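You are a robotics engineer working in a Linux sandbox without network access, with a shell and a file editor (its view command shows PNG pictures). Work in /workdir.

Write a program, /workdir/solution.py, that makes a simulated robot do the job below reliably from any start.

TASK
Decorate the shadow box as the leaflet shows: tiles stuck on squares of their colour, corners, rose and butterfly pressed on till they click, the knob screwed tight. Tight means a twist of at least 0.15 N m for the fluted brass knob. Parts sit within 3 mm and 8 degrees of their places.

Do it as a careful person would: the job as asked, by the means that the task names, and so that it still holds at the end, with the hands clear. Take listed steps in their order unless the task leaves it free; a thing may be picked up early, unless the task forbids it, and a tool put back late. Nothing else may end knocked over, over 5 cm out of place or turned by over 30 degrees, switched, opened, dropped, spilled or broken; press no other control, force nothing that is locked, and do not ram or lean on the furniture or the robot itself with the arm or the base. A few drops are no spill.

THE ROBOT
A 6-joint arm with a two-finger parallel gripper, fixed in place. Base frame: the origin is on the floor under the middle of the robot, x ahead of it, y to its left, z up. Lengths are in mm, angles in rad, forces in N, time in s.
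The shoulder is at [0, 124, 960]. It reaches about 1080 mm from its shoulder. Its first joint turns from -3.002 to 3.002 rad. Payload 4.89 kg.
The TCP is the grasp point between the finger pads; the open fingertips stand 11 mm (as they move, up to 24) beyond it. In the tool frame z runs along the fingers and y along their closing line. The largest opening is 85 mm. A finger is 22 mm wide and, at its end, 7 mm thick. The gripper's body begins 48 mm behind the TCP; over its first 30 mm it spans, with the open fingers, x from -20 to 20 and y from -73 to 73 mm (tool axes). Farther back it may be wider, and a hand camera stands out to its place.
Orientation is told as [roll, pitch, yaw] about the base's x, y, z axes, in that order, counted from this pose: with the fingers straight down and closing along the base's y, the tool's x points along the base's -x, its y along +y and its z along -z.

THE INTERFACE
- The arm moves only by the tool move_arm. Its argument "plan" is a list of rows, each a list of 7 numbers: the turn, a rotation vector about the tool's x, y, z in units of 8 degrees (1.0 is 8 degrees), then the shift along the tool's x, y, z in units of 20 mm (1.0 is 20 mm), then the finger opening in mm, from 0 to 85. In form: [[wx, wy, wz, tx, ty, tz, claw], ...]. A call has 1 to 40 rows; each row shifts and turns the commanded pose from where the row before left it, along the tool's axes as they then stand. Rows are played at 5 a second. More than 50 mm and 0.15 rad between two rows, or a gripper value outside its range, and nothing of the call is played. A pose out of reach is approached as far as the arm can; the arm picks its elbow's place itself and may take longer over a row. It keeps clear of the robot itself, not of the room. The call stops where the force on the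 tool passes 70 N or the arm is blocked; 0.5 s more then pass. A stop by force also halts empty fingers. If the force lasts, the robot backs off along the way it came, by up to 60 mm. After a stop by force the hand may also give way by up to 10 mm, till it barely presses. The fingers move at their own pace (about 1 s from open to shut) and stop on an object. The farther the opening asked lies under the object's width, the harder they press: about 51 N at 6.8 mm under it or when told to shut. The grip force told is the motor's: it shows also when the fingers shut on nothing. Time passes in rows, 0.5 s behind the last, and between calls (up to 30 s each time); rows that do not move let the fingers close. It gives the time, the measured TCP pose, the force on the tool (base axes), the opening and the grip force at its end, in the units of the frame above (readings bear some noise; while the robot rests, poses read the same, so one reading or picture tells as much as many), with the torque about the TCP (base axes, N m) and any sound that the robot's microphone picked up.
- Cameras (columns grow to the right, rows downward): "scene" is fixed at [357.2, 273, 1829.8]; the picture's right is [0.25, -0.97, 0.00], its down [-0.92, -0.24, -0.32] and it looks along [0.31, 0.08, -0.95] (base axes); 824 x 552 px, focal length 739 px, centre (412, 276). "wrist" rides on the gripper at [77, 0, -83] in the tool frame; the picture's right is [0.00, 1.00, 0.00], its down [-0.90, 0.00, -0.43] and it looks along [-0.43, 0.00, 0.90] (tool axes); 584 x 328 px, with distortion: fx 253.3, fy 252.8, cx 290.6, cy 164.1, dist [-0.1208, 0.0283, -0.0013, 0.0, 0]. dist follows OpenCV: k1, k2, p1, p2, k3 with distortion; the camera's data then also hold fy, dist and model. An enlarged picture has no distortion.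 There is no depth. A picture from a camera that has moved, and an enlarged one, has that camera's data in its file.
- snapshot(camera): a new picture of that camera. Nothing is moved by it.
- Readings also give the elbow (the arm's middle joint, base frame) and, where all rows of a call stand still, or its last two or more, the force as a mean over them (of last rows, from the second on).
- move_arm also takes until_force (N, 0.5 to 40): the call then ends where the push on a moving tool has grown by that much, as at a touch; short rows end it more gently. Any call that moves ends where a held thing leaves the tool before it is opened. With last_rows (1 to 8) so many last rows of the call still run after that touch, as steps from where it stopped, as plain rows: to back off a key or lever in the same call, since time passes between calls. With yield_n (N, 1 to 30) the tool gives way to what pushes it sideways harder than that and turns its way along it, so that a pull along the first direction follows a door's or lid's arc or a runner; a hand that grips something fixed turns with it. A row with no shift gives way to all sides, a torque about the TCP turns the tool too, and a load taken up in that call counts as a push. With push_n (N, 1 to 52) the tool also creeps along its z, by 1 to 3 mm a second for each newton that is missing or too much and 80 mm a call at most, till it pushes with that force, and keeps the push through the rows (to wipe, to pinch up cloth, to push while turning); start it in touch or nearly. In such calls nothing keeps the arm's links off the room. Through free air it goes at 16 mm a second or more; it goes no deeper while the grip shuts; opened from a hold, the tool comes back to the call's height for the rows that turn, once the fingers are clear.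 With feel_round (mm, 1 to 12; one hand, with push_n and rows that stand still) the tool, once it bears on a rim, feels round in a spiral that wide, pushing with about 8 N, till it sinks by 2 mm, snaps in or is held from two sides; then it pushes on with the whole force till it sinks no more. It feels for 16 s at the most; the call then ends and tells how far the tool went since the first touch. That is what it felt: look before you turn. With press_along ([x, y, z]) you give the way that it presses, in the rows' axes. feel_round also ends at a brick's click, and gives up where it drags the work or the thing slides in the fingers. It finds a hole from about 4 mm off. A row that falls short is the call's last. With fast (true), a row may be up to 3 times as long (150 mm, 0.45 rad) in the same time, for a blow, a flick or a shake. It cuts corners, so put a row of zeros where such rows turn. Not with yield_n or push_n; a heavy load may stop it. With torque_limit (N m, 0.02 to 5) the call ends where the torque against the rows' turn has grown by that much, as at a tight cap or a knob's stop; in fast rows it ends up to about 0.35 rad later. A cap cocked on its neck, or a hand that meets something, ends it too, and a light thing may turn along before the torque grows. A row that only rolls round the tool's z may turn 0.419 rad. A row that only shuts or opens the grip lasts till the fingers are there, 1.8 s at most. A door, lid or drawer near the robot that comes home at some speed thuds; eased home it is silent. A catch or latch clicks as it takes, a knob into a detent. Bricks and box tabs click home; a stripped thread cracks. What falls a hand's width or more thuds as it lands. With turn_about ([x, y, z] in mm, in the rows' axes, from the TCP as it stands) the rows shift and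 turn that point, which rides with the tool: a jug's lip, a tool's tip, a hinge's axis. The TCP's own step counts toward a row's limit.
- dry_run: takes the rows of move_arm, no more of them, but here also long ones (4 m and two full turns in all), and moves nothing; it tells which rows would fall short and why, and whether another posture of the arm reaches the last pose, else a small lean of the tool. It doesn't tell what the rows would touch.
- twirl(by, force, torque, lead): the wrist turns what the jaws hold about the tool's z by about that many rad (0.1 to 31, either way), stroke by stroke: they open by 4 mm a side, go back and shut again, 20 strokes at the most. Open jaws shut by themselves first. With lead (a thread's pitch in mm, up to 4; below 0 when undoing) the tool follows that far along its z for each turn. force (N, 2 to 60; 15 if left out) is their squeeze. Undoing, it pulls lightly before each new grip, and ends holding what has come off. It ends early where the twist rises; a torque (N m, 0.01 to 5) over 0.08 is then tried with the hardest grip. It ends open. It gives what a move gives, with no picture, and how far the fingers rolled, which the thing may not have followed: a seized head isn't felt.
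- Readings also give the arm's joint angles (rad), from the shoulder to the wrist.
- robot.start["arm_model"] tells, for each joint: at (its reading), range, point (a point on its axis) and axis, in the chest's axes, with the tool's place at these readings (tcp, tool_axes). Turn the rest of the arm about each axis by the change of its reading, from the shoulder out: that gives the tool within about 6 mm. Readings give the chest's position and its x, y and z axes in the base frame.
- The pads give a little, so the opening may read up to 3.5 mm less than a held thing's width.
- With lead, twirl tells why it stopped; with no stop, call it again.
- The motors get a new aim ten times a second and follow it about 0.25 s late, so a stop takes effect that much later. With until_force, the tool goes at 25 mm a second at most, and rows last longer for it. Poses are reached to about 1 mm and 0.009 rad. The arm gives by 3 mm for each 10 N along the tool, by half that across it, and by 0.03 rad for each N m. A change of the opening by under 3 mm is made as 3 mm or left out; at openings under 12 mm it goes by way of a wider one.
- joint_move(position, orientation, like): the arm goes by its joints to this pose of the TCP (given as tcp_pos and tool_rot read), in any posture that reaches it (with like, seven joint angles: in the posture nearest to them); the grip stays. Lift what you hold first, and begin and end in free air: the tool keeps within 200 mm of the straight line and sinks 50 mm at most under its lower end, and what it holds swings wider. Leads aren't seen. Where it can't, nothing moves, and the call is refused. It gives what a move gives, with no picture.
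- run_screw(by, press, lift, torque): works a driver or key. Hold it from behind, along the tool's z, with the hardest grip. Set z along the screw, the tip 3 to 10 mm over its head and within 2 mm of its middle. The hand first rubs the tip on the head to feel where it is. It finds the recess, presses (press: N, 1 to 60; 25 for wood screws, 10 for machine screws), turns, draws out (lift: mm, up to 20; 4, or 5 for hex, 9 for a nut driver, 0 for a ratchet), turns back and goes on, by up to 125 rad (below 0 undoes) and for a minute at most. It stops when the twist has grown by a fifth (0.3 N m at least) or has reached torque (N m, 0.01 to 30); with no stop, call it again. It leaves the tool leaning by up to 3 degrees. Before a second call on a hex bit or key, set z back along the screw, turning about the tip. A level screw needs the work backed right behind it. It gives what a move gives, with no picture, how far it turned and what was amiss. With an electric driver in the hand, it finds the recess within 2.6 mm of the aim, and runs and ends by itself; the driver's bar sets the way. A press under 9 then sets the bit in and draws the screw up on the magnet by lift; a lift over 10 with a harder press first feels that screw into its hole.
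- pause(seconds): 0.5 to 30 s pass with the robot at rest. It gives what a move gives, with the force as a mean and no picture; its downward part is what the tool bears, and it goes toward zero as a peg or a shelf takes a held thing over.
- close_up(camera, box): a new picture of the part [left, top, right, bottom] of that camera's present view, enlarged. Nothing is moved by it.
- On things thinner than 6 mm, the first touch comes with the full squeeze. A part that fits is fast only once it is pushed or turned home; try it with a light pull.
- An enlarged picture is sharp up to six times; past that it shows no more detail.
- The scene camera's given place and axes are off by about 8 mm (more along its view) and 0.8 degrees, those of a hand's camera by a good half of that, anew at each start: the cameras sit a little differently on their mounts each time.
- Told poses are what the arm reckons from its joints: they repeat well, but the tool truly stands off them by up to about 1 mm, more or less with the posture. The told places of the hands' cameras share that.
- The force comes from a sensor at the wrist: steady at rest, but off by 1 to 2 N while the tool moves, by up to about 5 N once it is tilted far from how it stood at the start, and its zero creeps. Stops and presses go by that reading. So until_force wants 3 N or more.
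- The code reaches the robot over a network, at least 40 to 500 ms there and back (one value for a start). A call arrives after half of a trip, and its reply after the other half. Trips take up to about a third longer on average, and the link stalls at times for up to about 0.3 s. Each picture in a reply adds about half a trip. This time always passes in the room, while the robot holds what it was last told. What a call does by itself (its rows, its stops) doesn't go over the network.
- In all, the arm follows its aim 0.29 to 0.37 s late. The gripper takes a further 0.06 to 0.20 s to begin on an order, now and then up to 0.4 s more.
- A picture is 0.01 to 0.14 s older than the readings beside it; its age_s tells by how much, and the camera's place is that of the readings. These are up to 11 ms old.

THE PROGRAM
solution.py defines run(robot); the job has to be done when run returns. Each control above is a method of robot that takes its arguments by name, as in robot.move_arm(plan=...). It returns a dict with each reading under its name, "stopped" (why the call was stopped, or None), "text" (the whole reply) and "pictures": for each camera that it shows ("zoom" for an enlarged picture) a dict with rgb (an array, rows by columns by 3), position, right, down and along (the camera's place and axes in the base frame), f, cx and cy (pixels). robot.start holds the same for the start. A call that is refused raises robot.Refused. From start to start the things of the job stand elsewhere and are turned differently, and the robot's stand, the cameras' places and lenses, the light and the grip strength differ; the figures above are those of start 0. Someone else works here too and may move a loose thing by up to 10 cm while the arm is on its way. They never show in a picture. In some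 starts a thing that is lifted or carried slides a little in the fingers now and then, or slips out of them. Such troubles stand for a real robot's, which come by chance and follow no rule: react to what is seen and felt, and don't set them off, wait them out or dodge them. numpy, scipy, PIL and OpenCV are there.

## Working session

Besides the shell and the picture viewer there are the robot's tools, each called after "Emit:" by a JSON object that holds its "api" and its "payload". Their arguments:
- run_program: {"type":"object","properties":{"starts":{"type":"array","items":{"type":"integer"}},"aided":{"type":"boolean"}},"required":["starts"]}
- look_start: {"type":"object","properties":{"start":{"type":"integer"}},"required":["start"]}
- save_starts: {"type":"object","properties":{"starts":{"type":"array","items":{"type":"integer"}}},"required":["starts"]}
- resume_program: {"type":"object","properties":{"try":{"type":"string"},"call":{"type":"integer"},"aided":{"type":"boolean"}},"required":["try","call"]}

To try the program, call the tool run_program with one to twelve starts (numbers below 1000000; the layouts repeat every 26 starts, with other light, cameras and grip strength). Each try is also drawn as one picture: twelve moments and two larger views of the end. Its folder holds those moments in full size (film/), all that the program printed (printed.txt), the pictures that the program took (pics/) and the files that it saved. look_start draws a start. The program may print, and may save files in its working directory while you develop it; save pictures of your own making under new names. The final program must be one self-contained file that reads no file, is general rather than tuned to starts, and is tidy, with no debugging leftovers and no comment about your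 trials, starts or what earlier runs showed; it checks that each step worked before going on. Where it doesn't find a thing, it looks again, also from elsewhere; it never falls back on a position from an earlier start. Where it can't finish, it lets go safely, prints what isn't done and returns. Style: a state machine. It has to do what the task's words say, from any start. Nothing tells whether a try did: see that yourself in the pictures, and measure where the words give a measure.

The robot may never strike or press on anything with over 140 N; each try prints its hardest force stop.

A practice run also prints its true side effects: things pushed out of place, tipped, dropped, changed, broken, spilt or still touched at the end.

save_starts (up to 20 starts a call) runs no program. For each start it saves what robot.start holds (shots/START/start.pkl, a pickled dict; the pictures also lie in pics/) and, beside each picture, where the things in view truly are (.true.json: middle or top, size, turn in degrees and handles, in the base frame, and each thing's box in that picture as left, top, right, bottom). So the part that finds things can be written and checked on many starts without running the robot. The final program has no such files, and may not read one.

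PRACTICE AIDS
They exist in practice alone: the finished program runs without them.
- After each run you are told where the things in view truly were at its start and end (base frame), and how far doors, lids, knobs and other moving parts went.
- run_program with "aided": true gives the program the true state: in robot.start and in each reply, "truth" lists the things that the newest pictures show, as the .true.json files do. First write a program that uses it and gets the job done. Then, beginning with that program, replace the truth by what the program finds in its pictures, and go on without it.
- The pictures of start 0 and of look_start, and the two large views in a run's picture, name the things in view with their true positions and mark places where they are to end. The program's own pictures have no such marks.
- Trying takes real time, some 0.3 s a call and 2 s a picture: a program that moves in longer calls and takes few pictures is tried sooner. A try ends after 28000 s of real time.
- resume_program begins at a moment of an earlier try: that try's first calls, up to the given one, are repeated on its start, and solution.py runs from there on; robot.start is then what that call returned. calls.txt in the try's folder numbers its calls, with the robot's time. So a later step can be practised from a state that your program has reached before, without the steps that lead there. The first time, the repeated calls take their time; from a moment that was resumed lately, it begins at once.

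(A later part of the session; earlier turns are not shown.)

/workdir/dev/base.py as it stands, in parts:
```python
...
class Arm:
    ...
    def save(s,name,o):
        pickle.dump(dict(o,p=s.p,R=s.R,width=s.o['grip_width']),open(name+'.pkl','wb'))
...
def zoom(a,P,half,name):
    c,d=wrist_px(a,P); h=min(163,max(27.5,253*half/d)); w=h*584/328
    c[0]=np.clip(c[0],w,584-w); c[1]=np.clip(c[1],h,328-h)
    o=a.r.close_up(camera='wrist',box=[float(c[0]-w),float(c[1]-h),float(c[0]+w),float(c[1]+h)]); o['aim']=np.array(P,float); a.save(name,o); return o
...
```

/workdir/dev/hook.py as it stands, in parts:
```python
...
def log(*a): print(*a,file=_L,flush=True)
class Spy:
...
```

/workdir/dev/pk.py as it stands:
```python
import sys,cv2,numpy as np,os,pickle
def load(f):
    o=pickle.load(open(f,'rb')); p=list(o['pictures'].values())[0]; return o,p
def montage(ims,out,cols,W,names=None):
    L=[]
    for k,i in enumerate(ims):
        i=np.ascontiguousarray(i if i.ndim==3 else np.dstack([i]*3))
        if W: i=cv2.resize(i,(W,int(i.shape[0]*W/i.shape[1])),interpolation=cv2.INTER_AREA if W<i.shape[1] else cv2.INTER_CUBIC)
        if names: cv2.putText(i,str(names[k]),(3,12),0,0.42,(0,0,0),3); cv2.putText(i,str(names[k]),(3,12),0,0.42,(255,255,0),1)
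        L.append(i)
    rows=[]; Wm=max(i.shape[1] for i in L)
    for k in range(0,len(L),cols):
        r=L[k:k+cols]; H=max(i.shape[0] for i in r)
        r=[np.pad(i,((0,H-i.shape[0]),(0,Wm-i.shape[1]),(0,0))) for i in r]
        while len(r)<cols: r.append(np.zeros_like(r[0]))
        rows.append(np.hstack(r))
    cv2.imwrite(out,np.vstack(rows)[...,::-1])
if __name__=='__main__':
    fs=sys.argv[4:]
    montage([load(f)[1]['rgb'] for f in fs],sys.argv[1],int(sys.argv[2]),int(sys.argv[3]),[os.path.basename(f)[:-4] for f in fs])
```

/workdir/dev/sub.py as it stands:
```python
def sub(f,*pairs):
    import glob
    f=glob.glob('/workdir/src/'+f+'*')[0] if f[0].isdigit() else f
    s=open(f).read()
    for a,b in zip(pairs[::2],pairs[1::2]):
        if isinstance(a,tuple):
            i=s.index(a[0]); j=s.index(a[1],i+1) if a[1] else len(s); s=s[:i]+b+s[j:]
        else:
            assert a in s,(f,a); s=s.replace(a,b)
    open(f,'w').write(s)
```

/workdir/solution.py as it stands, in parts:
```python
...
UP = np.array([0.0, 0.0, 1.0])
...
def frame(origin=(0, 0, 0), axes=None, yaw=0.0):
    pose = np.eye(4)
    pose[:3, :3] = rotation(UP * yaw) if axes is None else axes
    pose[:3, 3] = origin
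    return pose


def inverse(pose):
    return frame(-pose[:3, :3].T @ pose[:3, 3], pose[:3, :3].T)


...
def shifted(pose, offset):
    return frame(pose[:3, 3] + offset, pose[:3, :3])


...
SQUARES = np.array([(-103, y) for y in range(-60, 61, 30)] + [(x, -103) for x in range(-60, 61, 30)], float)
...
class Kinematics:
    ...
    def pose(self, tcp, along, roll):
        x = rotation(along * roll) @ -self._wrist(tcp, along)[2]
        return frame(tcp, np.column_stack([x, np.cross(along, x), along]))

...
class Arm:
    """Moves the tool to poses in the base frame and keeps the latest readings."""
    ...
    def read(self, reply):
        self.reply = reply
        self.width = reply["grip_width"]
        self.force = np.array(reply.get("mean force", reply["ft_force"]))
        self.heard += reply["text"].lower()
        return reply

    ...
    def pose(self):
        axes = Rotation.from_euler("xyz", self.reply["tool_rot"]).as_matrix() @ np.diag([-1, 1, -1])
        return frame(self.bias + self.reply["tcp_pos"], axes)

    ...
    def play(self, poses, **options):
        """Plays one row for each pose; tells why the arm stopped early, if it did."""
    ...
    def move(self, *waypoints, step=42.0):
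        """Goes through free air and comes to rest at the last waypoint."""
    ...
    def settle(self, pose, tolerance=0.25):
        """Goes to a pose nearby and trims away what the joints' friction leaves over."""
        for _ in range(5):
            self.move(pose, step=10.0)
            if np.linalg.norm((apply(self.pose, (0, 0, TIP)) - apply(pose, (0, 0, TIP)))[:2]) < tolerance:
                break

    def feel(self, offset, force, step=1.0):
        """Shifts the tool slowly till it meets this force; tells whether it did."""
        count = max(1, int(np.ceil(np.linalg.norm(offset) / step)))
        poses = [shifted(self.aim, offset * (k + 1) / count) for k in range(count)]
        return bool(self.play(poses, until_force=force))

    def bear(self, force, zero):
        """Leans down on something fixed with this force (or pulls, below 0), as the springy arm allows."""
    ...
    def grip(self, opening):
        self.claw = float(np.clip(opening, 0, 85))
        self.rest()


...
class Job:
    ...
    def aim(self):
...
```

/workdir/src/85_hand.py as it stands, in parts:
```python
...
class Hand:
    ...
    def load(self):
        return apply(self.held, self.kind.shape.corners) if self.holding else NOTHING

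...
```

```bash
cd /workdir; sed -n 11,75p runs/012_start1/log.txt | cut -c1-220; cat runs/012_start1/calls.txt | sed -n 30,90p | cut -c1-200
```

```text
PICK #25 pink tile
   locate[0] #29 pink tile agree 0.90 [ 517.4 -233.2  738.4] tilt 0.0 | truth d [ 0.4   0.8  -0.18] yaw -89.7 tilt 0
   grasp lean 0 tooltilt 0 roll 0.7 slack 419 opening 31 [ 0.   0.  25.6]
   fit[1] #31 TILE_TOP agree 0.96 d(tool) [0.07 0.45 0.  ] [-0.  -0.   0.4] | truth d [ 0.85  0.91 -0.18] yaw -0.1 tilt 0
   took w 21.9 [-0.53  0.   25.81]
  AIM #36 
   fit[2] #38 BOX_TOP agree 0.92 d(tool) [-0.06 -0.32 -0.  ] [ 0.  0. -0.] | truth d [ 0.23 -0.23  7.27] yaw 0.5 tilt 0
   fit[3] #39 TILE_SHAPE agree 0.97 d(tool) [0. 0. 0.] [ 0.  0. -0.] | truth d [ 0.24  0.09 -0.29] yaw -90.5 tilt 1
  FASTEN #39 
   put_on [ 0.17 -0.15  0.92] F [-0.23  0.11  4.51]
   bear 22.0 [-4.74  0.64 20.46] z 791.9
   is_fast False -0.0
   bear 44.0 [-7.29 -0.14 38.24] z 789.1
   is_fast False -0.0
  !! fasten Setback('the pink tile does not stick') w 21.9
  RECOVER #77 
  LAY_DOWN #78 
PICK #82 pink tile
   locate[4] #86 pink tile agree 1.00 [699.5 174.3 737.4] tilt 0.0 | truth d [ 0.46  0.25 -0.18] yaw 179.8 tilt 0
   grasp lean 0 tooltilt 0 roll -0.1 slack 266 opening 31 [ 0.   0.  25.6]
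   fit[5] #88 TILE_TOP agree 1.00 d(tool) [ 0.47  0.33 -0.  ] [0.  0.  0.4] | truth d [-0.06  0.51 -0.18] yaw -0.5 tilt 0
   took w 21.9 [ 0.31  0.   25.6 ]
  AIM #93 
   fit[6] #95 BOX_TOP agree 0.92 d(tool) [0.07 0.03 0.  ] [ 0.  0. -0.] | truth d [ 0.16 -0.21  7.27] yaw 0.5 tilt 0
   fit[7] #96 TILE_SHAPE agree 0.97 d(tool) [-0.46 -0.   -0.  ] [-0. -0. -0.] | truth d [ 0.94  0.06 -0.26] yaw 179.5 tilt 0
  FASTEN #96 
   put_on [ 0.34 -0.01  0.31] F [-1.06 -0.21  4.78]
   bear 22.0 [-5.47  0.39 20.58] z 791.1
   is_fast False -0.0
   bear 44.0 [-10.68   1.48  39.36] z 788.9
   is_fast False 0.1
  !! fasten Setback('the pink tile does not stick') w 21.9
  RECOVER #130 
  LAY_DOWN #131 
PICK #135 pink tile
   locate[8] #139 pink tile agree 1.00 [699.  175.2 737.9] tilt 0.0 | truth d [1.   0.18 0.31] yaw 179.7 tilt 0
   grasp lean 0 tooltilt 0 roll -0.1 slack 266 opening 31 [ 0.   0.  25.6]
   fit[9] #141 TILE_TOP agree 1.00 d(tool) [0.53 0.24 0.  ] [-0.  -0.   0.3] | truth d [0.44 0.34 0.31] yaw -0.5 tilt 0
   took w 21.9 [ 0.44  0.   26.07]
  AIM #150 
   fit[10] #152 BOX_TOP agree 0.92 d(tool) [-0.15  0.29 -0.  ] [ 0. -0. -0.] | truth d [0.26 0.1  7.27] yaw 0.5 tilt 0
   fit[11] #153 TILE_SHAPE agree 0.89 d(tool) [-0.4 -0.  -0. ] [ 0.  0. -0.] | truth d [ 0.26 -0.32  0.11] yaw -179.5 tilt 0
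  FASTEN #153 
   put_on [ 0.28 -0.25  0.69] F [-1.88  0.19  6.06]
   bear 22.0 [-5.68  0.64 19.62] z 792.1
   is_fast False -0.6
   bear 44.0 [-6.45  1.58 38.22] z 789.2
   is_fast False -1.0
  !! fasten Setback('the pink tile does not stick') w 21.9
  RECOVER #193 
  LAY_DOWN #194 
PICK #198 pink tile
   locate[12] #202 pink tile agree 0.99 [699.9 175.  737.7] tilt 0.0 | truth d [ 0.95  0.05 -0.92] yaw -179.6 tilt 0
   grasp lean 0 tooltilt 0 roll -0.1 slack 265 opening 31 [ 0.   0.  25.6]
   fit[13] #204 TILE_TOP agree 1.00 d(tool) [ 0.3   0.12 -0.  ] [0.  0.  0.2] | truth d [ 0.63  0.13 -0.92] yaw 0.1 tilt 0
   took w 21.9 [ 0.35  0.   25.84]
  AIM #209 
   fit[14] #211 BOX_TOP agree 0.92 d(tool) [ 0.33 -0.49  0.  ] [0. 0. 0.] | truth d [ 0.   -0.44  7.27] yaw 0.5 tilt 0
   fit[15] #212 TILE_SHAPE agree 0.98 d(tool) [-0.47 -0.   -0.  ] [-0. -0. -0.] | truth d [ 0.41 -0.19 -0.57] yaw -179.8 tilt 0
  FASTEN #212 
   put_on [-0.24 -0.22  0.15] F [-1.71  0.26  6.91]
   bear 22.0 [-5.33  0.75 20.4 ] z 791.3
   is_fast False -0.6
   bear 44.0 [-11.01   1.49  40.79] z 789.2
   is_fast False -0.1
30 84.6 s move_arm
31 84.9 s close_up
32 86.6 s move_arm
33 89.2 s move_arm
34 90.5 s move_arm
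35 92.3 s move_arm
36 94.2 s move_arm
37 98.7 s move_arm
38 99.0 s close_up
39 99.5 s close_up
40 101.6 s move_arm
41 103.3 s move_arm
42 104.9 s move_arm
43 106.4 s move_arm
44 108.0 s move_arm
45 109.5 s move_arm
46 111.6 s move_arm
47 113.3 s move_arm
48 114.8 s move_arm
49 116.6 s move_arm
50 118.3 s move_arm
51 119.8 s move_arm
52 121.4 s move_arm
53 123.2 s move_arm
54 125.1 s move_arm
55 126.9 s move_arm
56 128.4 s move_arm
57 129.9 s move_arm
58 131.4 s move_arm
59 133.0 s move_arm
60 134.5 s move_arm
61 136.3 s move_arm
62 138.0 s move_arm
63 139.8 s move_arm
64 141.6 s move_arm
65 143.5 s move_arm
66 145.2 s move_arm
67 146.9 s move_arm
68 148.7 s move_arm
69 150.5 s move_arm
70 153.0 s move_arm
71 155.0 s move_arm
72 156.6 s move_arm
73 158.1 s move_arm
74 159.7 s move_arm
75 161.2 s move_arm
76 162.8 s move_arm
77 164.3 s move_arm
78 166.5 s move_arm
79 169.3 s move_arm
80 173.4 s move_arm
81 175.2 s move_arm
82 177.4 s move_arm
83 179.8 s move_arm
84 180.1 s close_up
85 183.1 s move_arm
86 183.4 s close_up
87 186.9 s move_arm
88 187.2 s close_up
89 188.9 s move_arm
90 191.4 s move_arm
```

```bash
cd /workdir; ls start0/pics pics tmp | head -60; ls runs/010_start1; grep -n -i "tile" runs/010_start1/log.txt | head -30 | cut -c1-200
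```

```text
pics:

start0/pics:
000_scene.json
000_scene.png
000_wrist.json
000_wrist.png

tmp:
a.png
b.png
desks.pkl
log.txt
m0.png
m1.png
m2.png
m3.png
m4.png
calls.txt
data.pkl
film
film.png
log.txt
pics
printed.txt
solution.py
9:== pink tile 25
10:   locate[0] #29 pink tile agree 0.93 [ 517.1 -232.7  738.6] tilt 4.9 | truth d [0.25 0.93 0.04] yaw -89.0 tilt 0
11:   fit[1] #31 TILE_TOP agree 0.99 d(tool) [0.48 0.2  0.  ] [ 0.  -0.  -0.2] | truth d [-0.24  1.09  0.07] yaw 1.2 tilt 0
13:   fit[2] #38 TILE_TOP agree 0.63 d(tool) [ 0.44  0.32 -0.  ] [-0.   0.  -4.4] | truth d [-0.65  1.11  0.26] yaw 4.5 tilt 1
16:   fit[4] #41 TILE_TOP agree 0.54 d(tool) [-0.1   0.26  0.  ] [-0.   0.  -0.1] | truth d [-0.07  0.3   0.43] yaw 5.6 tilt 6
22:   fit[5] #52 TILE_TOP agree 0.79 d(tool) [-0.13 -0.12 -0.  ] [ 0.  -0.   0.3] | truth d [-0.45  0.32 -0.06] yaw 4.1 tilt 0
23:== teal tile 52
24:   locate[6] #56 teal tile agree 0.93 [ 668.8 -243.9  738.2] tilt 0.0 | truth d [ 0.83  0.08 -0.31] yaw 179.9 tilt 0
25:   fit[7] #58 TILE_TOP agree 1.00 d(tool) [ 0.71  0.28 -0.  ] [ 0.  -0.  -0.2] | truth d [ 0.09  0.27 -0.31] yaw 0.1 tilt 0
27:   fit[8] #65 TILE_TOP agree 0.50 d(tool) [ 0.1  -0.01  0.  ] [-0.   0.   0.2] | truth d [ 0.15  0.   -0.31] yaw -0.1 tilt 0
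30:   fit[10] #68 TILE_TOP agree 0.51 d(tool) [-0.23  0.01 -0.  ] [ 0.  -0.  -0.3] | truth d [ 0.11  0.25 -0.1 ] yaw -0.4 tilt 0
```

```bash
cd /workdir; ls runs/002_start1 runs/002_start1/pics runs/004_start0 runs/004_start0/pics runs/005_start0/pics runs/006_start0/pics | head -80; sed -n 9,40p runs/010_start1/log.txt | cut -c1-250; python -c "
import json
d=json.load(open([f for f in __import__('glob').glob('shots/1/pics/*scene*true.json')][0]))
t=d if isinstance(d,list) else d
print(json.dumps(t[:3] if isinstance(t,list) else t)[:1500])"
```

```text
runs/002_start1:
pics

runs/002_start1/pics:
000_scene.json
000_scene.png
000_wrist.json
000_wrist.png

runs/004_start0:
calls.txt
film
film.png
leaf0.pkl
leaf1.pkl
leaf2.pkl
leaf3.pkl
leaf4.pkl
leaf5.pkl
pics
printed.txt
s5.pkl
solution.py
w0.pkl
w1.pkl
w2.pkl
w3.pkl
w4.pkl

runs/004_start0/pics:
000_scene.json
000_scene.png
000_wrist.json
000_wrist.png
001_zoom.json
001_zoom.png
002_zoom.json
002_zoom.png
003_zoom.json
003_zoom.png
004_zoom.json
004_zoom.png
005_zoom.json
005_zoom.png
006_zoom.json
006_zoom.png
008_wrist.json
008_wrist.png
009_zoom.json
009_zoom.png
010_zoom.json
010_zoom.png
013_wrist.json
013_wrist.png
014_zoom.json
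014_zoom.png
015_zoom.json
015_zoom.png

runs/005_start0/pics:
000_scene.json
000_scene.png
000_wrist.json
000_wrist.png
028_zoom.json
028_zoom.png
032_zoom.json
032_zoom.png
035_zoom.json
035_zoom.png
040_zoom.json
040_zoom.png
044_zoom.json
044_zoom.png
047_zoom.json
047_zoom.png
052_zoom.json
052_zoom.png
056_zoom.json
056_zoom.png
== pink tile 25
   locate[0] #29 pink tile agree 0.93 [ 517.1 -232.7  738.6] tilt 4.9 | truth d [0.25 0.93 0.04] yaw -89.0 tilt 0
   fit[1] #31 TILE_TOP agree 0.99 d(tool) [0.48 0.2  0.  ] [ 0.  -0.  -0.2] | truth d [-0.24  1.09  0.07] yaw 1.2 tilt 0
   #34 move_arm {'until_force': 8} z764.4 F [-0.7, 0.1, -0.6] M [0.01, -0.07, 0.0] w 31.3 joints allow a turn about the tool's z of: [3.84, -2.094]
   fit[2] #38 TILE_TOP agree 0.63 d(tool) [ 0.44  0.32 -0.  ] [-0.   0.  -4.4] | truth d [-0.65  1.11  0.26] yaw 4.5 tilt 1
   width 22.4 lean 0.3
   fit[3] #40 BOX_TOP agree 0.93 d(tool) [-0.18 -0.1   0.  ] [-0. -0. -0.] | truth d [0.3  0.01 7.39] yaw 0.4 tilt 0
   fit[4] #41 TILE_TOP agree 0.54 d(tool) [-0.1   0.26  0.  ] [-0.   0.  -0.1] | truth d [-0.07  0.3   0.43] yaw 5.6 tilt 6
   over height 3.59 xy [-0.49 -0.09]
   #48 move_arm {'until_force': 4} z793.4 F [0.1, -0.8, -0.5] M [0.16, 0.0, 0.0] w 22.4 joints allow a turn about the tool's z of: [3.142, -2.793] | stopped in row 6: the force on the tool changed by as much as was asked; the commanded pose now lies 
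   felt height 2.00 xy [-0.64  0.36]
   #49 move_arm {'push_n': 8} z792.9 F [-1.73, -0.56, 7.45] M [0.18, 0.22, 0.0] w 21.9 joints allow a turn about the tool's z of: [3.142, -2.793]
   push 8 height 1.49 xy [-0.46  0.31]
   fit[5] #52 TILE_TOP agree 0.79 d(tool) [-0.13 -0.12 -0.  ] [ 0.  -0.   0.3] | truth d [-0.45  0.32 -0.06] yaw 4.1 tilt 0
== teal tile 52
   locate[6] #56 teal tile agree 0.93 [ 668.8 -243.9  738.2] tilt 0.0 | truth d [ 0.83  0.08 -0.31] yaw 179.9 tilt 0
   fit[7] #58 TILE_TOP agree 1.00 d(tool) [ 0.71  0.28 -0.  ] [ 0.  -0.  -0.2] | truth d [ 0.09  0.27 -0.31] yaw 0.1 tilt 0
   #61 move_arm {'until_force': 8} z764.0 F [-0.7, -0.3, -0.9] M [0.04, -0.11, 0.01] w 31.3 joints allow a turn about the tool's z of: [3.665, -2.269]
   fit[8] #65 TILE_TOP agree 0.50 d(tool) [ 0.1  -0.01  0.  ] [-0.   0.   0.2] | truth d [ 0.15  0.   -0.31] yaw -0.1 tilt 0
   width 21.9 lean 0.2
   fit[9] #67 BOX_TOP agree 0.96 d(tool) [-0.08 -0.05 -0.  ] [ 0.  0. -0.] | truth d [0.2  0.07 7.39] yaw 0.4 tilt 0
   fit[10] #68 TILE_TOP agree 0.51 d(tool) [-0.23  0.01 -0.  ] [ 0.  -0.  -0.3] | truth d [ 0.11  0.25 -0.1 ] yaw -0.4 tilt 0
   over height 3.66 xy [ 0.01 -0.83]
   #75 move_arm {'until_force': 4} z791.3 F [0.0, -1.1, 0.9] M [0.19, -0.01, 0.01] w 21.9 joints allow a turn about the tool's z of: [3.491, -2.618] | stopped in row 9: the force on the tool changed by as much as was asked; the commanded pose now lie
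   felt height -0.04 xy [ 0.   -0.78]
   #76 move_arm {'push_n': 20} z791.3 F [-4.88, -0.25, 17.62] M [0.23, 0.13, 0.01] w 21.9 joints allow a turn about the tool's z of: [3.491, -2.618]
   push 20 height -0.04 xy [ 0.05 -0.75]
SETBACK the arm did not get there (it fell short)
== corner 80
   locate[11] #84 corner agree 0.94 [520.5 363.5 731.2] tilt 2.6 | truth d [0.58 0.06 1.19] yaw 0.5 tilt 0
   fit[12] #86 CORNER_SHAPE agree 0.06 d(tool) [ 0.03 -0.15  0.  ] [-0.  -0.  -2.2] 
SETBACK the corner has moved
{"time_s": 0.0, "things": [{"name": "gessoed shadow box", "centre": [610.0, -34.0, 758.0], "size": [254.0, 254.0, 56.0], "yaw": 98.0, "tilt": 0, "foot_top_z": [730.0, 786.0], "box": [282, 192, 479, 358]}, {"name": "teal pearl tile", "centre": [558.0, -219.0, 740.0], "size": [22.0, 22.0, 9.0], "yaw": -31.0, "tilt": 24, "foot_top_z": [730.0, 750.0], "box": [419, 346, 434, 361]}, {"name": "pink pearl tile", "centre": [517.0, -234.0, 743.0], "size": [22.0, 22.0, 9.0], "yaw": 95.0, "tilt": 0, "foot_top_z": [738.0, 747.0], "box": [404, 364, 422, 383]}, {"name": "teal pearl tile", "centre": [823.0, -292.0, 734.0], "size": [22.0, 22.0, 9.0], "yaw": -175.0, "tilt": 0, "foot_top_z": [730.0, 739.0], "box": [555, 290, 572, 306]}, {"name": "pink pearl tile", "centre": [745.0, -425.0, 742.0], "size": [22.0, 22.0, 9.0], "yaw": -80.0, "tilt": 0, "foot_top_z": [738.0, 747.0], "box": [586, 363, 605, 382]}, {"name": "teal pearl tile", "centre": [746.0, -319.0, 743.0], "size": [22.0, 22.0, 9.0], "yaw": -105.0, "tilt": 0, "foot_top_z": [739.0, 748.0], "box": [538, 321, 556, 338]}, {"name": "pink pearl tile", "centre": [549.0, -296.0, 743.0], "size": [22.0, 22.0, 9.0], "yaw": -85.0, "tilt": 0, "foot_top_z": [739.0, 748.0], "box": [444, 379, 463, 398]}, {"name": "teal pearl tile", "centre":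 [668.0, -244.0, 743.0], "size": [22.0, 22.0, 9.0], "yaw": -173.0, "tilt": 0, "foot_top_z": [739.0, 748.0], "box": [475, 318, 493, 335]}, {"name": "pink pearl tile", "centre": [496.0, -343.0, 740.0], "size": [22.
```

```bash
cd /workdir; python - <<'E'
import sys; sys.path.insert(0,'dev')
from pk import montage
from PIL import Image
import numpy as np,glob
fs=[f for f in sorted(glob.glob('runs/004_start0/pics/*zoom.png'))]
ims=[np.array(Image.open(f).convert('RGB').resize((400,250))) for f in fs]
W=Image.new('RGB',(1600,750))
for i,im in enumerate(ims): W.paste(Image.fromarray(im),(i%4*400,i//4*250))
W.save('tmp/a.png'); print([f[-12:] for f in fs])
E
```

```text
['001_zoom.png', '002_zoom.png', '003_zoom.png', '004_zoom.png', '005_zoom.png', '006_zoom.png', '009_zoom.png', '010_zoom.png', '014_zoom.png', '015_zoom.png']
```

View /workdir/tmp/a.png

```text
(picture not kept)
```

```bash
cd /workdir; cat > dev/x1.py <<'E'
def run(robot):
    global SPY
    d=pickle.load(open('/workdir/runs/012_start1/data.pkl','rb'))
    SPY=robot=Spy(robot)
    now=robot.move_arm(plan=[[0,0,0,0,0,0,12]]*2)
    robot.start=dict(d['start']); arm=Arm(robot); arm.read(now); arm.aim=arm.pose; arm.claw=12
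    def tr(tag):
        robot.snapshot(camera='wrist')
        ts=[t for t in SPY.truth if 'centre' in t and (np.linalg.norm(np.array(t['centre'])-arm.pose[:3,3])<80 or 'shadow' in t['name'])]
        log(tag,[(t['name'][:6],t['centre'],t['yaw'],t['tilt']) for t in ts])
    def pull(n=10):
        out=[]
        for i in range(n):
            arm.play([shifted(arm.aim,0.7*UP)]*4); out.append('%.1f:%.1f'%(arm.pose[2,3],arm.force[2]-zero))
        log(' pull',' '.join(out))
    arm.move(arm.aim@frame((18,0,45)),step=15); zero=arm.force[2]
    arm.feel(-15*UP,4,0.9); arm.bear(12,zero); log('pressed',arm.force,arm.pose[2,3]); tr('a')
    pull(14); tr('b')
    arm.feel(-15*UP,4,0.9); arm.bear(20,zero); robot.pause(seconds=12); log('pressed',arm.force,arm.pose[2,3])
    pull(16); tr('c')
    arm.feel(-15*UP,4,0.9); arm.bear(15,zero); arm.bear(0,zero); arm.grip(31); robot.pause(seconds=2); arm.grip(12); log('regripped',arm.force,arm.pose[2,3])
    pull(10); tr('d')
    log(robot.move_arm(plan=[[0,0,0,0,0,0,12]]*2)['text'][:900])
E
cat src/*.py dev/hook.py dev/x1.py > solution.py
```

```text
(no output)
```

Emit:
{"api": "resume_program", "payload": {"try": "012_start1", "call": 39, "aided": true}}

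```text
start 1: the program ran to its end; ended at 225 s after 67 calls; force stops 0; side effects: sb tile1 is still touched; picture: runs/013_start1/film.png
truly, at the start (base frame, mm): gessoed shadow box middle [610.0, -34.0, 758.0], turned 98.0 degrees; teal pearl tile middle [558.0, -219.0, 740.0], turned -31.0 degrees; pink pearl tile middle [517.0, -234.0, 743.0], turned 95.0 degrees; teal pearl tile middle [823.0, -292.0, 734.0], turned -175.0 degrees; pink pearl tile middle [745.0, -425.0, 742.0], turned -80.0 degrees; teal pearl tile middle [746.0, -319.0, 743.0], turned -105.0 degrees; pink pearl tile middle [549.0, -296.0, 743.0], turned -85.0 degrees; teal pearl tile middle [668.0, -244.0, 743.0], turned -173.0 degrees; pink pearl tile middle [496.0, -343.0, 740.0], turned 115.0 degrees; teal pearl tile middle [653.0, -405.0, 743.0], turned 71.0 degrees; pink pearl tile middle [728.0, -376.0, 743.0], turned 142.0 degrees; filigree corner middle [540.0, 290.0, 744.0], turned -90.0 degrees; filigree corner middle [687.0, 254.0, 744.0], turned 72.0 degrees; filigree corner middle [511.0, 367.0, 736.0], turned 113.0 degrees; filigree corner middle [608.0, 251.0, 744.0], turned 128.0 degrees; brass keyhole trim middle [769.0, 245.0, 742.0], turned 81.0 degrees
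truly, at the end (base frame, mm): gessoed shadow box middle [610.0, -34.0, 758.0], turned 98.0 degrees; teal pearl tile middle [558.0, -219.0, 740.0], turned -31.0 degrees; pink pearl tile middle [702.0, 40.0, 777.0], turned -171.0 degrees; teal pearl tile middle [823.0, -292.0, 734.0], turned -175.0 degrees; pink pearl tile middle [746.0, -430.0, 740.0], turned -90.0 degrees; teal pearl tile middle [746.0, -319.0, 743.0], turned -105.0 degrees; pink pearl tile middle [549.0, -296.0, 743.0], turned -85.0 degrees; teal pearl tile middle [668.0, -244.0, 743.0], turned -173.0 degrees; pink pearl tile middle [496.0, -343.0, 740.0], turned 115.0 degrees; teal pearl tile middle [653.0, -405.0, 743.0], turned 71.0 degrees; pink pearl tile middle [728.0, -376.0, 743.0], turned 142.0 degrees; filigree corner middle [540.0, 290.0, 744.0], turned -90.0 degrees; filigree corner middle [687.0, 254.0, 744.0], turned 72.0 degrees; filigree corner middle [511.0, 367.0, 736.0], turned 113.0 degrees; filigree corner middle [608.0, 251.0, 744.0], turned 128.0 degrees; brass keyhole trim middle [769.0, 245.0, 742.0], turned 81.0 degrees
```

```bash
cd /workdir; cat $(ls -d runs/* | tail -1)/log.txt | cut -c1-400
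```

```text
   bear 12 [-2.88  0.09 11.17] z 792.5
pressed [-2.88  0.09 11.17] 792.5
a [('gessoe', [610.0, -34.0, 758.0], 98.0, 0), ('pink p', [702.0, 40.0, 771.0], -171.0, 0)]
 pull 792.5:9.9 792.5:7.8 792.5:7.5 792.5:5.3 792.5:3.2 792.5:3.1 792.5:0.8 793.5:0.3 793.5:0.3 794.5:0.0 795.3:-0.4 796.2:-0.4 796.2:-0.4 797.3:-0.7
b [('gessoe', [610.0, -34.0, 758.0], 98.0, 0), ('pink p', [702.0, 40.0, 775.0], -171.0, 0)]
   bear 20 [-5.59  0.03 17.23] z 792.4
   #28 pause {'seconds': 12} z792.3 F [-5.56, 0.04, 17.22] M [0.07, 0.15, 0.0] w 21.9 
pressed [-5.59  0.03 17.23] 792.4
 pull 792.3:17.7 792.3:15.7 792.3:15.6 792.3:13.3 792.4:11.2 792.4:11.2 792.4:8.9 792.4:6.7 792.4:4.6 792.4:4.3 792.4:2.2 792.4:-0.1 792.4:-0.3 793.4:-0.7 794.4:-0.7 795.4:-0.6
c [('gessoe', [610.0, -34.0, 758.0], 98.0, 0), ('pink p', [702.0, 40.0, 773.0], -171.0, 0)]
   bear 15 [-3.47  0.16 13.34] z 792.5
   #54 pause {'seconds': 2} z792.5 F [-0.14, -0.31, -0.37] M [0.06, -0.03, 0.0] w 30.8 
regripped [-0.16 -0.38 -0.22] 792.5
 pull 792.5:0.3 793.2:-0.2 794.4:-0.3 795.3:-0.5 795.3:-0.5 796.0:-0.2 797.3:-0.1 797.3:-0.0 798.3:0.5 799.3:0.2
d [('gessoe', [610.0, -34.0, 758.0], 98.0, 0), ('pink p', [702.0, 40.0, 777.0], -171.0, 0)]
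clock: 224.5
tcp_pos: [701.2, 40.3, 799.2]
tool_rot: [0.0, 0.005, 0.152]
ft_force: [0.3, 0.4, -0.3]
mean force: [0.36, 0.35, -0.31]
moment: [-0.05, 0.04, -0.02]
grip_width: 21.9
gripper_force: 39.7
joint angles: [-0.147, 0.607, 0.0, 1.712, 2.316, 1.573, -0.3]
elbow: [301.0, -29.0, 1309.0]
joints allow a turn about the tool's z of: [3.316, -2.618]
chest position: [0.0, 0.1, 960.1]
chest axes: [[1.0, 0.0, 0.0], [0.0, 1.0, 0.0], [0.0, 0.0, 1.0]]
```

```bash
cd /workdir; python - <<'E'
exec(open('dev/sub.py').read())
sub('dev/x1.py',("    arm.feel(-15*UP,4,0.9); arm.bear(12,zero)",None),'''    arm.feel(-15*UP,4,0.9); arm.bear(0,zero); home=arm.pose; arm.aim=home
    for F in (8,25,50):
        arm.grip(31); arm.move(shifted(home,20*UP)); arm.grip(8); arm.feel(-18*UP,4,0.9); arm.bear(F,zero); robot.pause(seconds=3); tr('pressed %d'%F); arm.bear(0,zero)
        arm.move(shifted(home,20*UP)); arm.grip(31); arm.move(shifted(home,0.5*UP),step=5); arm.grip(12)
        pull(8); tr('pulled'); arm.feel(-15*UP,4,0.9); arm.bear(0,zero)
''')
E
cat src/*.py dev/hook.py dev/x1.py > solution.py
```

```text
(no output)
```

Emit:
{"api": "resume_program", "payload": {"try": "012_start1", "call": 39, "aided": true}}

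```text
start 1: the program ran to its end; ended at 292 s after 105 calls; force stops 0; side effects: sb tile1 is still touched; picture: runs/014_start1/film.png
truly, at the start (base frame, mm): gessoed shadow box middle [610.0, -34.0, 758.0], turned 98.0 degrees; teal pearl tile middle [558.0, -219.0, 740.0], turned -31.0 degrees; pink pearl tile middle [517.0, -234.0, 743.0], turned 95.0 degrees; teal pearl tile middle [823.0, -292.0, 734.0], turned -175.0 degrees; pink pearl tile middle [745.0, -425.0, 742.0], turned -80.0 degrees; teal pearl tile middle [746.0, -319.0, 743.0], turned -105.0 degrees; pink pearl tile middle [549.0, -296.0, 743.0], turned -85.0 degrees; teal pearl tile middle [668.0, -244.0, 743.0], turned -173.0 degrees; pink pearl tile middle [496.0, -343.0, 740.0], turned 115.0 degrees; teal pearl tile middle [653.0, -405.0, 743.0], turned 71.0 degrees; pink pearl tile middle [728.0, -376.0, 743.0], turned 142.0 degrees; filigree corner middle [540.0, 290.0, 744.0], turned -90.0 degrees; filigree corner middle [687.0, 254.0, 744.0], turned 72.0 degrees; filigree corner middle [511.0, 367.0, 736.0], turned 113.0 degrees; filigree corner middle [608.0, 251.0, 744.0], turned 128.0 degrees; brass keyhole trim middle [769.0, 245.0, 742.0], turned 81.0 degrees
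truly, at the end (base frame, mm): gessoed shadow box middle [610.0, -34.0, 758.0], turned 98.0 degrees; teal pearl tile middle [558.0, -219.0, 740.0], turned -31.0 degrees; pink pearl tile middle [703.0, 40.0, 771.0], turned -171.0 degrees; teal pearl tile middle [823.0, -292.0, 734.0], turned -175.0 degrees; pink pearl tile middle [746.0, -430.0, 740.0], turned -90.0 degrees; teal pearl tile middle [746.0, -319.0, 743.0], turned -105.0 degrees; pink pearl tile middle [549.0, -296.0, 743.0], turned -85.0 degrees; teal pearl tile middle [668.0, -244.0, 743.0], turned -173.0 degrees; pink pearl tile middle [496.0, -343.0, 740.0], turned 115.0 degrees; teal pearl tile middle [653.0, -405.0, 743.0], turned 71.0 degrees; pink pearl tile middle [728.0, -376.0, 743.0], turned 142.0 degrees; filigree corner middle [540.0, 290.0, 744.0], turned -90.0 degrees; filigree corner middle [687.0, 254.0, 744.0], turned 72.0 degrees; filigree corner middle [511.0, 367.0, 736.0], turned 113.0 degrees; filigree corner middle [608.0, 251.0, 744.0], turned 128.0 degrees; brass keyhole trim middle [769.0, 245.0, 742.0], turned 81.0 degrees
```

```bash
cd /workdir; cat $(ls -d runs/* | tail -1)/log.txt | cut -c1-400
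```

```text
   bear 8 [-2.44  0.27  7.08] z 798.6
   #13 pause {'seconds': 3} z798.6 F [-2.47, 0.29, 7.11] M [0.04, -0.1, 0.02] w 7.7 
pressed 8 [('gessoe', [610.0, -34.0, 758.0], 98.0, 0), ('pink p', [703.0, 40.0, 770.0], -171.0, 0)]
 pull 795.1:0.2 795.1:0.0 795.9:0.2 797.1:0.3 798.1:0.2 798.0:0.1 798.8:-0.1 799.9:0.2
pulled [('gessoe', [610.0, -34.0, 758.0], 98.0, 0), ('pink p', [703.0, 40.0, 776.0], -171.0, 0)]
   bear 25 [-6.62  1.19 22.49] z 798.6
   #50 pause {'seconds': 3} z798.6 F [-6.6, 1.16, 22.6] M [-0.04, 0.05, 0.01] w 7.7 
pressed 25 [('gessoe', [610.0, -34.0, 758.0], 98.0, 0), ('pink p', [703.0, 40.0, 770.0], -171.0, 0)]
 pull 795.0:0.1 795.0:0.1 796.0:0.5 796.9:0.5 796.9:0.6 798.6:0.2 798.5:0.1 799.6:0.1
pulled [('gessoe', [610.0, -34.0, 758.0], 98.0, 0), ('pink p', [703.0, 40.0, 776.0], -171.0, 0)]
   bear 50 [-11.69   1.17  45.06] z 798.4
   #82 pause {'seconds': 3} z798.4 F [-11.68, 1.19, 45.08] M [0.1, 0.41, 0.02] w 8.0 
pressed 50 [('gessoe', [610.0, -34.0, 758.0], 98.0, 0), ('pink p', [703.0, 40.0, 770.0], -171.0, 0)]
 pull 795.0:-0.2 796.1:-0.5 796.1:-0.5 796.9:-0.7 798.1:-0.8 799.2:-0.6 799.1:-0.6 799.9:-0.8
pulled [('gessoe', [610.0, -34.0, 758.0], 98.0, 0), ('pink p', [703.0, 40.0, 775.0], -171.0, 0)]
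```

```bash
cd /workdir; python - <<'E'
exec(open('dev/sub.py').read())
sub('dev/x1.py',("    arm.feel(-15*UP,4,0.9); arm.bear(0,zero); home",None),'''    arm.feel(-15*UP,4,0.9); arm.bear(15,zero); robot.pause(seconds=2); arm.bear(0,zero); home=arm.pose; arm.aim=home
    arm.grip(31); arm.move(shifted(home,1*UP)); robot.pause(seconds=3); tr('released')
    out=[]
    for i in range(18):
        arm.play([arm.aim@frame((0,0.5,0))]*4); out.append('%.1f:%.1f'%((inverse(home)@arm.pose)[1,3],arm.force@home[:3,1]))
    log(' '.join(out)); tr('pushed')
''')
E
cat src/*.py dev/hook.py dev/x1.py > solution.py; python -c "
import json,glob
for s in (0,1,2):
  d=json.load(open(glob.glob(f'shots/{s}/pics/*scene*true.json')[0]))
  print([k for k in d]); print([(t['name'],[k for k in t if k not in ('name','centre','size','yaw','tilt','foot_top_z','box')],t.get('tilt')) for t in d['things']])"
```

```text
['time_s', 'things']
[('gessoed shadow box', [], 0), ('teal pearl tile', [], 0), ('pink pearl tile', [], 0), ('teal pearl tile', [], 0), ('pink pearl tile', [], 0), ('teal pearl tile', [], 0), ('pink pearl tile', [], 0), ('teal pearl tile', [], 0), ('pink pearl tile', [], 0), ('teal pearl tile', [], 0), ('pink pearl tile', [], 16), ('filigree corner', [], 0), ('filigree corner', [], 0), ('filigree corner', [], 0), ('filigree corner', [], 20), ('brass keyhole trim', [], 0)]
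['time_s', 'things']
[('gessoed shadow box', [], 0), ('teal pearl tile', [], 24), ('pink pearl tile', [], 0), ('teal pearl tile', [], 0), ('pink pearl tile', [], 0), ('teal pearl tile', [], 0), ('pink pearl tile', [], 0), ('teal pearl tile', [], 0), ('pink pearl tile', [], 24), ('teal pearl tile', [], 0), ('pink pearl tile', [], 0), ('filigree corner', [], 0), ('filigree corner', [], 0), ('filigree corner', [], 0), ('filigree corner', [], 0), ('brass keyhole trim', [], 0)]
['time_s', 'things']
[('gessoed shadow box', [], 0), ('teal pearl tile', [], 0), ('pink pearl tile', [], 0), ('teal pearl tile', [], 0), ('pink pearl tile', [], 0), ('teal pearl tile', [], 0), ('pink pearl tile', [], 0), ('teal pearl tile', [], 24), ('pink pearl tile', [], 33), ('teal pearl tile', [], 0), ('pink pearl tile', [], 0), ('filigree corner', [], 0), ('filigree corner', [], 0), ('filigree corner', [], 11), ('filigree corner', [], 0), ('brass keyhole trim', [], 6)]
```

Emit:
{"api": "resume_program", "payload": {"try": "012_start1", "call": 39, "aided": true}}

```text
start 1: the program ran to its end; ended at 159 s after 33 calls; force stops 0; side effects: none; picture: runs/015_start1/film.png
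truly, at the start (base frame, mm): gessoed shadow box middle [610.0, -34.0, 758.0], turned 98.0 degrees; teal pearl tile middle [558.0, -219.0, 740.0], turned -31.0 degrees; pink pearl tile middle [517.0, -234.0, 743.0], turned 95.0 degrees; teal pearl tile middle [823.0, -292.0, 734.0], turned -175.0 degrees; pink pearl tile middle [745.0, -425.0, 742.0], turned -80.0 degrees; teal pearl tile middle [746.0, -319.0, 743.0], turned -105.0 degrees; pink pearl tile middle [549.0, -296.0, 743.0], turned -85.0 degrees; teal pearl tile middle [668.0, -244.0, 743.0], turned -173.0 degrees; pink pearl tile middle [496.0, -343.0, 740.0], turned 115.0 degrees; teal pearl tile middle [653.0, -405.0, 743.0], turned 71.0 degrees; pink pearl tile middle [728.0, -376.0, 743.0], turned 142.0 degrees; filigree corner middle [540.0, 290.0, 744.0], turned -90.0 degrees; filigree corner middle [687.0, 254.0, 744.0], turned 72.0 degrees; filigree corner middle [511.0, 367.0, 736.0], turned 113.0 degrees; filigree corner middle [608.0, 251.0, 744.0], turned 128.0 degrees; brass keyhole trim middle [769.0, 245.0, 742.0], turned 81.0 degrees
truly, at the end (base frame, mm): gessoed shadow box middle [610.0, -34.0, 758.0], turned 98.0 degrees; teal pearl tile middle [558.0, -219.0, 740.0], turned -31.0 degrees; pink pearl tile middle [702.0, 45.0, 770.0], turned -171.0 degrees; teal pearl tile middle [823.0, -292.0, 734.0], turned -175.0 degrees; pink pearl tile middle [746.0, -430.0, 740.0], turned -90.0 degrees; teal pearl tile middle [746.0, -319.0, 743.0], turned -105.0 degrees; pink pearl tile middle [549.0, -296.0, 743.0], turned -85.0 degrees; teal pearl tile middle [668.0, -244.0, 743.0], turned -173.0 degrees; pink pearl tile middle [496.0, -343.0, 740.0], turned 115.0 degrees; teal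 pearl tile middle [653.0, -405.0, 743.0], turned 71.0 degrees; pink pearl tile middle [728.0, -376.0, 743.0], turned 142.0 degrees; filigree corner middle [540.0, 290.0, 744.0], turned -90.0 degrees; filigree corner middle [687.0, 254.0, 744.0], turned 72.0 degrees; filigree corner middle [511.0, 367.0, 736.0], turned 113.0 degrees; filigree corner middle [608.0, 251.0, 744.0], turned 128.0 degrees; brass keyhole trim middle [769.0, 245.0, 742.0], turned 81.0 degrees
```

```bash
cd /workdir; cat $(ls -d runs/* | tail -1)/log.txt | cut -c1-400
```

```text
   bear 15 [-3.79  0.15 13.51] z 792.4
   #7 pause {'seconds': 2} z792.4 F [-3.82, 0.17, 13.6] M [0.03, 0.21, 0.0] w 21.9 
   #13 pause {'seconds': 3} z793.5 F [-0.76, -0.59, -0.75] M [0.04, -0.07, 0.02] w 30.8 
released [('gessoe', [610.0, -34.0, 758.0], 98.0, 0), ('pink p', [703.0, 40.0, 771.0], -171.0, 0)]
0.1:-0.5 1.7:-0.6 1.7:-0.6 1.7:-0.6 3.0:-0.5 3.0:-0.4 3.9:-0.3 4.4:-0.7 4.4:-0.7 5.2:-1.1 5.8:-0.4 5.8:-0.3 6.5:-0.2 7.2:-0.4 7.6:-1.4 7.6:-1.7 8.9:-0.5 8.9:-0.5
pushed [('gessoe', [610.0, -34.0, 758.0], 98.0, 0), ('pink p', [702.0, 45.0, 770.0], -171.0, 0)]
```

View /workdir/runs/014_start1/film.png

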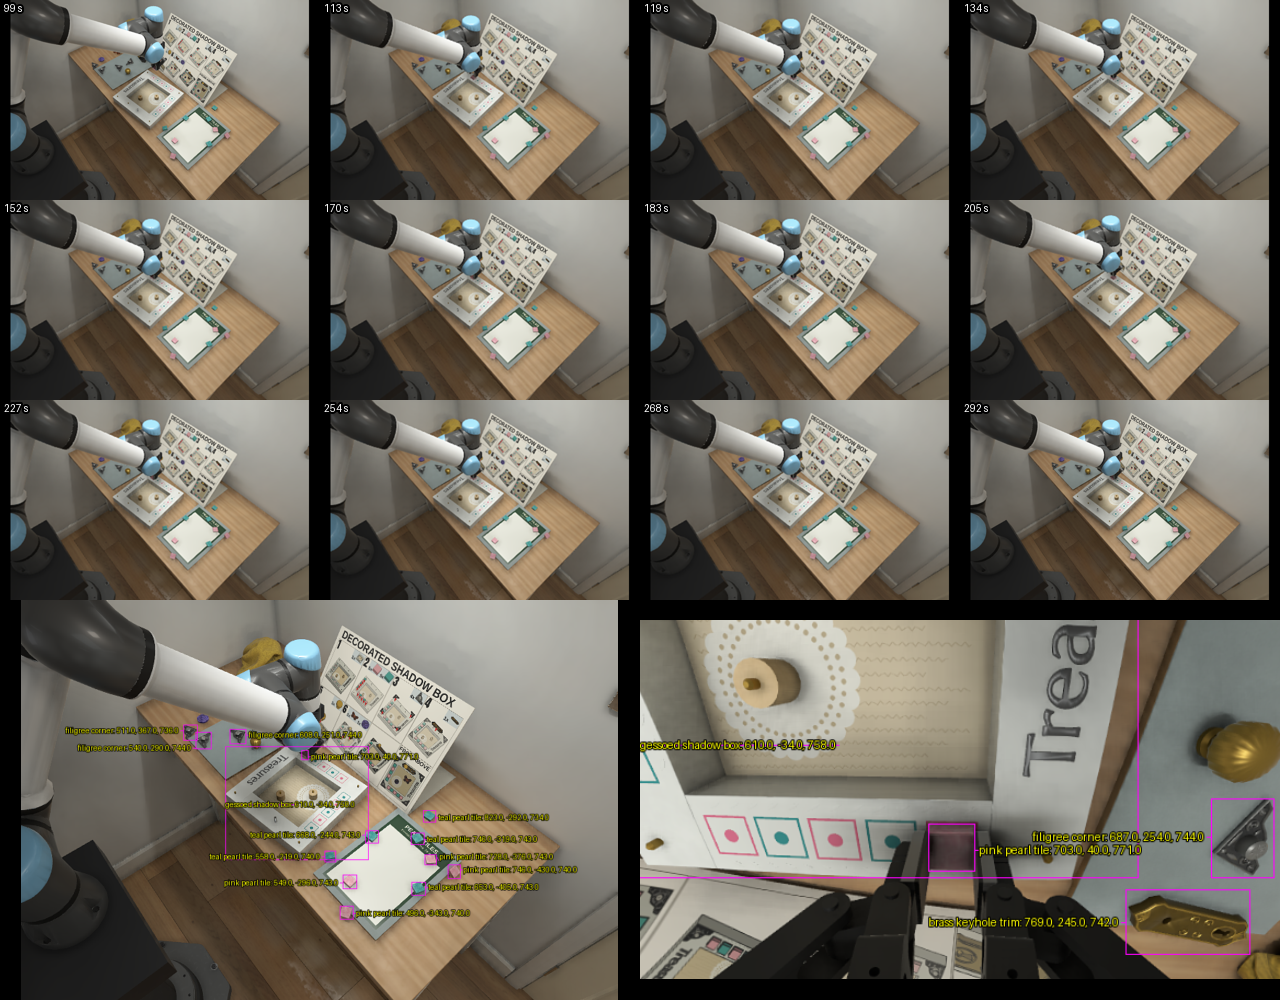

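```bash
cd /workdir; python - <<'E'
exec(open('dev/sub.py').read())
sub('dev/x1.py',("    arm.feel(-15*UP,4,0.9); arm.bear(15,zero); robot",None),'''    box=d['box']; held=inverse(arm.pose)@frame(arm.pose[:3,3]-25.8*UP,yaw=np.radians(-171.3))
    for sq,yaw in [(9,0),(9,180),(7,0),(5,0),(3,0),(1,0)]:
        tool=box@frame((*SQUARES[sq],0),yaw=np.radians(yaw))@inverse(held)
        arm.move(shifted(arm.aim,30*UP),shifted(tool,40*UP),shifted(tool,10*UP)); arm.settle(shifted(tool,4*UP)); zero=arm.force[2]
        arm.feel(-15*UP,4,0.9); arm.bear(18,zero); robot.pause(seconds=2); tr(f'{sq} {yaw}'); arm.bear(0,zero); pull(6)
''')
E
cat src/*.py dev/hook.py dev/x1.py > solution.py
```

```text
(no output)
```

Emit:
{"api": "resume_program", "payload": {"try": "012_start1", "call": 39, "aided": true}}

```text
start 1: the program ran to its end; ended at 325 s after 125 calls; force stops 0; side effects: sb tile1 is still touched; picture: runs/016_start1/film.png
truly, at the start (base frame, mm): gessoed shadow box middle [610.0, -34.0, 758.0], turned 98.0 degrees; teal pearl tile middle [558.0, -219.0, 740.0], turned -31.0 degrees; pink pearl tile middle [517.0, -234.0, 743.0], turned 95.0 degrees; teal pearl tile middle [823.0, -292.0, 734.0], turned -175.0 degrees; pink pearl tile middle [745.0, -425.0, 742.0], turned -80.0 degrees; teal pearl tile middle [746.0, -319.0, 743.0], turned -105.0 degrees; pink pearl tile middle [549.0, -296.0, 743.0], turned -85.0 degrees; teal pearl tile middle [668.0, -244.0, 743.0], turned -173.0 degrees; pink pearl tile middle [496.0, -343.0, 740.0], turned 115.0 degrees; teal pearl tile middle [653.0, -405.0, 743.0], turned 71.0 degrees; pink pearl tile middle [728.0, -376.0, 743.0], turned 142.0 degrees; filigree corner middle [540.0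, 290.0, 744.0], turned -90.0 degrees; filigree corner middle [687.0, 254.0, 744.0], turned 72.0 degrees; filigree corner middle [511.0, 367.0, 736.0], turned 113.0 degrees; filigree corner middle [608.0, 251.0, 744.0], turned 128.0 degrees; brass keyhole trim middle [769.0, 245.0, 742.0], turned 81.0 degrees
truly, at the end (base frame, mm): gessoed shadow box middle [610.0, -34.0, 758.0], turned 98.0 degrees; teal pearl tile middle [558.0, -219.0, 740.0], turned -31.0 degrees; pink pearl tile middle [656.0, -132.0, 774.0], turned 98.0 degrees; teal pearl tile middle [823.0, -292.0, 734.0], turned -175.0 degrees; pink pearl tile middle [746.0, -430.0, 740.0], turned -90.0 degrees; teal pearl tile middle [746.0, -319.0, 743.0], turned -105.0 degrees; pink pearl tile middle [549.0, -296.0, 743.0], turned -85.0 degrees; teal pearl tile middle [668.0, -244.0, 743.0], turned -173.0 degrees; pink pearl tile middle [496.0, -343.0, 740.0], turned 115.0 degrees; teal pearl tile middle [653.0, -405.0, 743.0], turned 71.0 degrees; pink pearl tile middle [728.0, -376.0, 743.0], turned 142.0 degrees; filigree corner middle [687.0, 254.0, 744.0], turned 72.0 degrees; brass keyhole trim middle [769.0, 245.0, 742.0], turned 81.0 degrees; copper butterfly middle [693.0, 379.0, 736.0], turned -71.0 degrees; tile board middle [642.0, -325.0, 734.0], turned -90.0 degrees; shadow box leaflet middle [878.0, -44.0, 863.0], turned -90.0 degrees
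```

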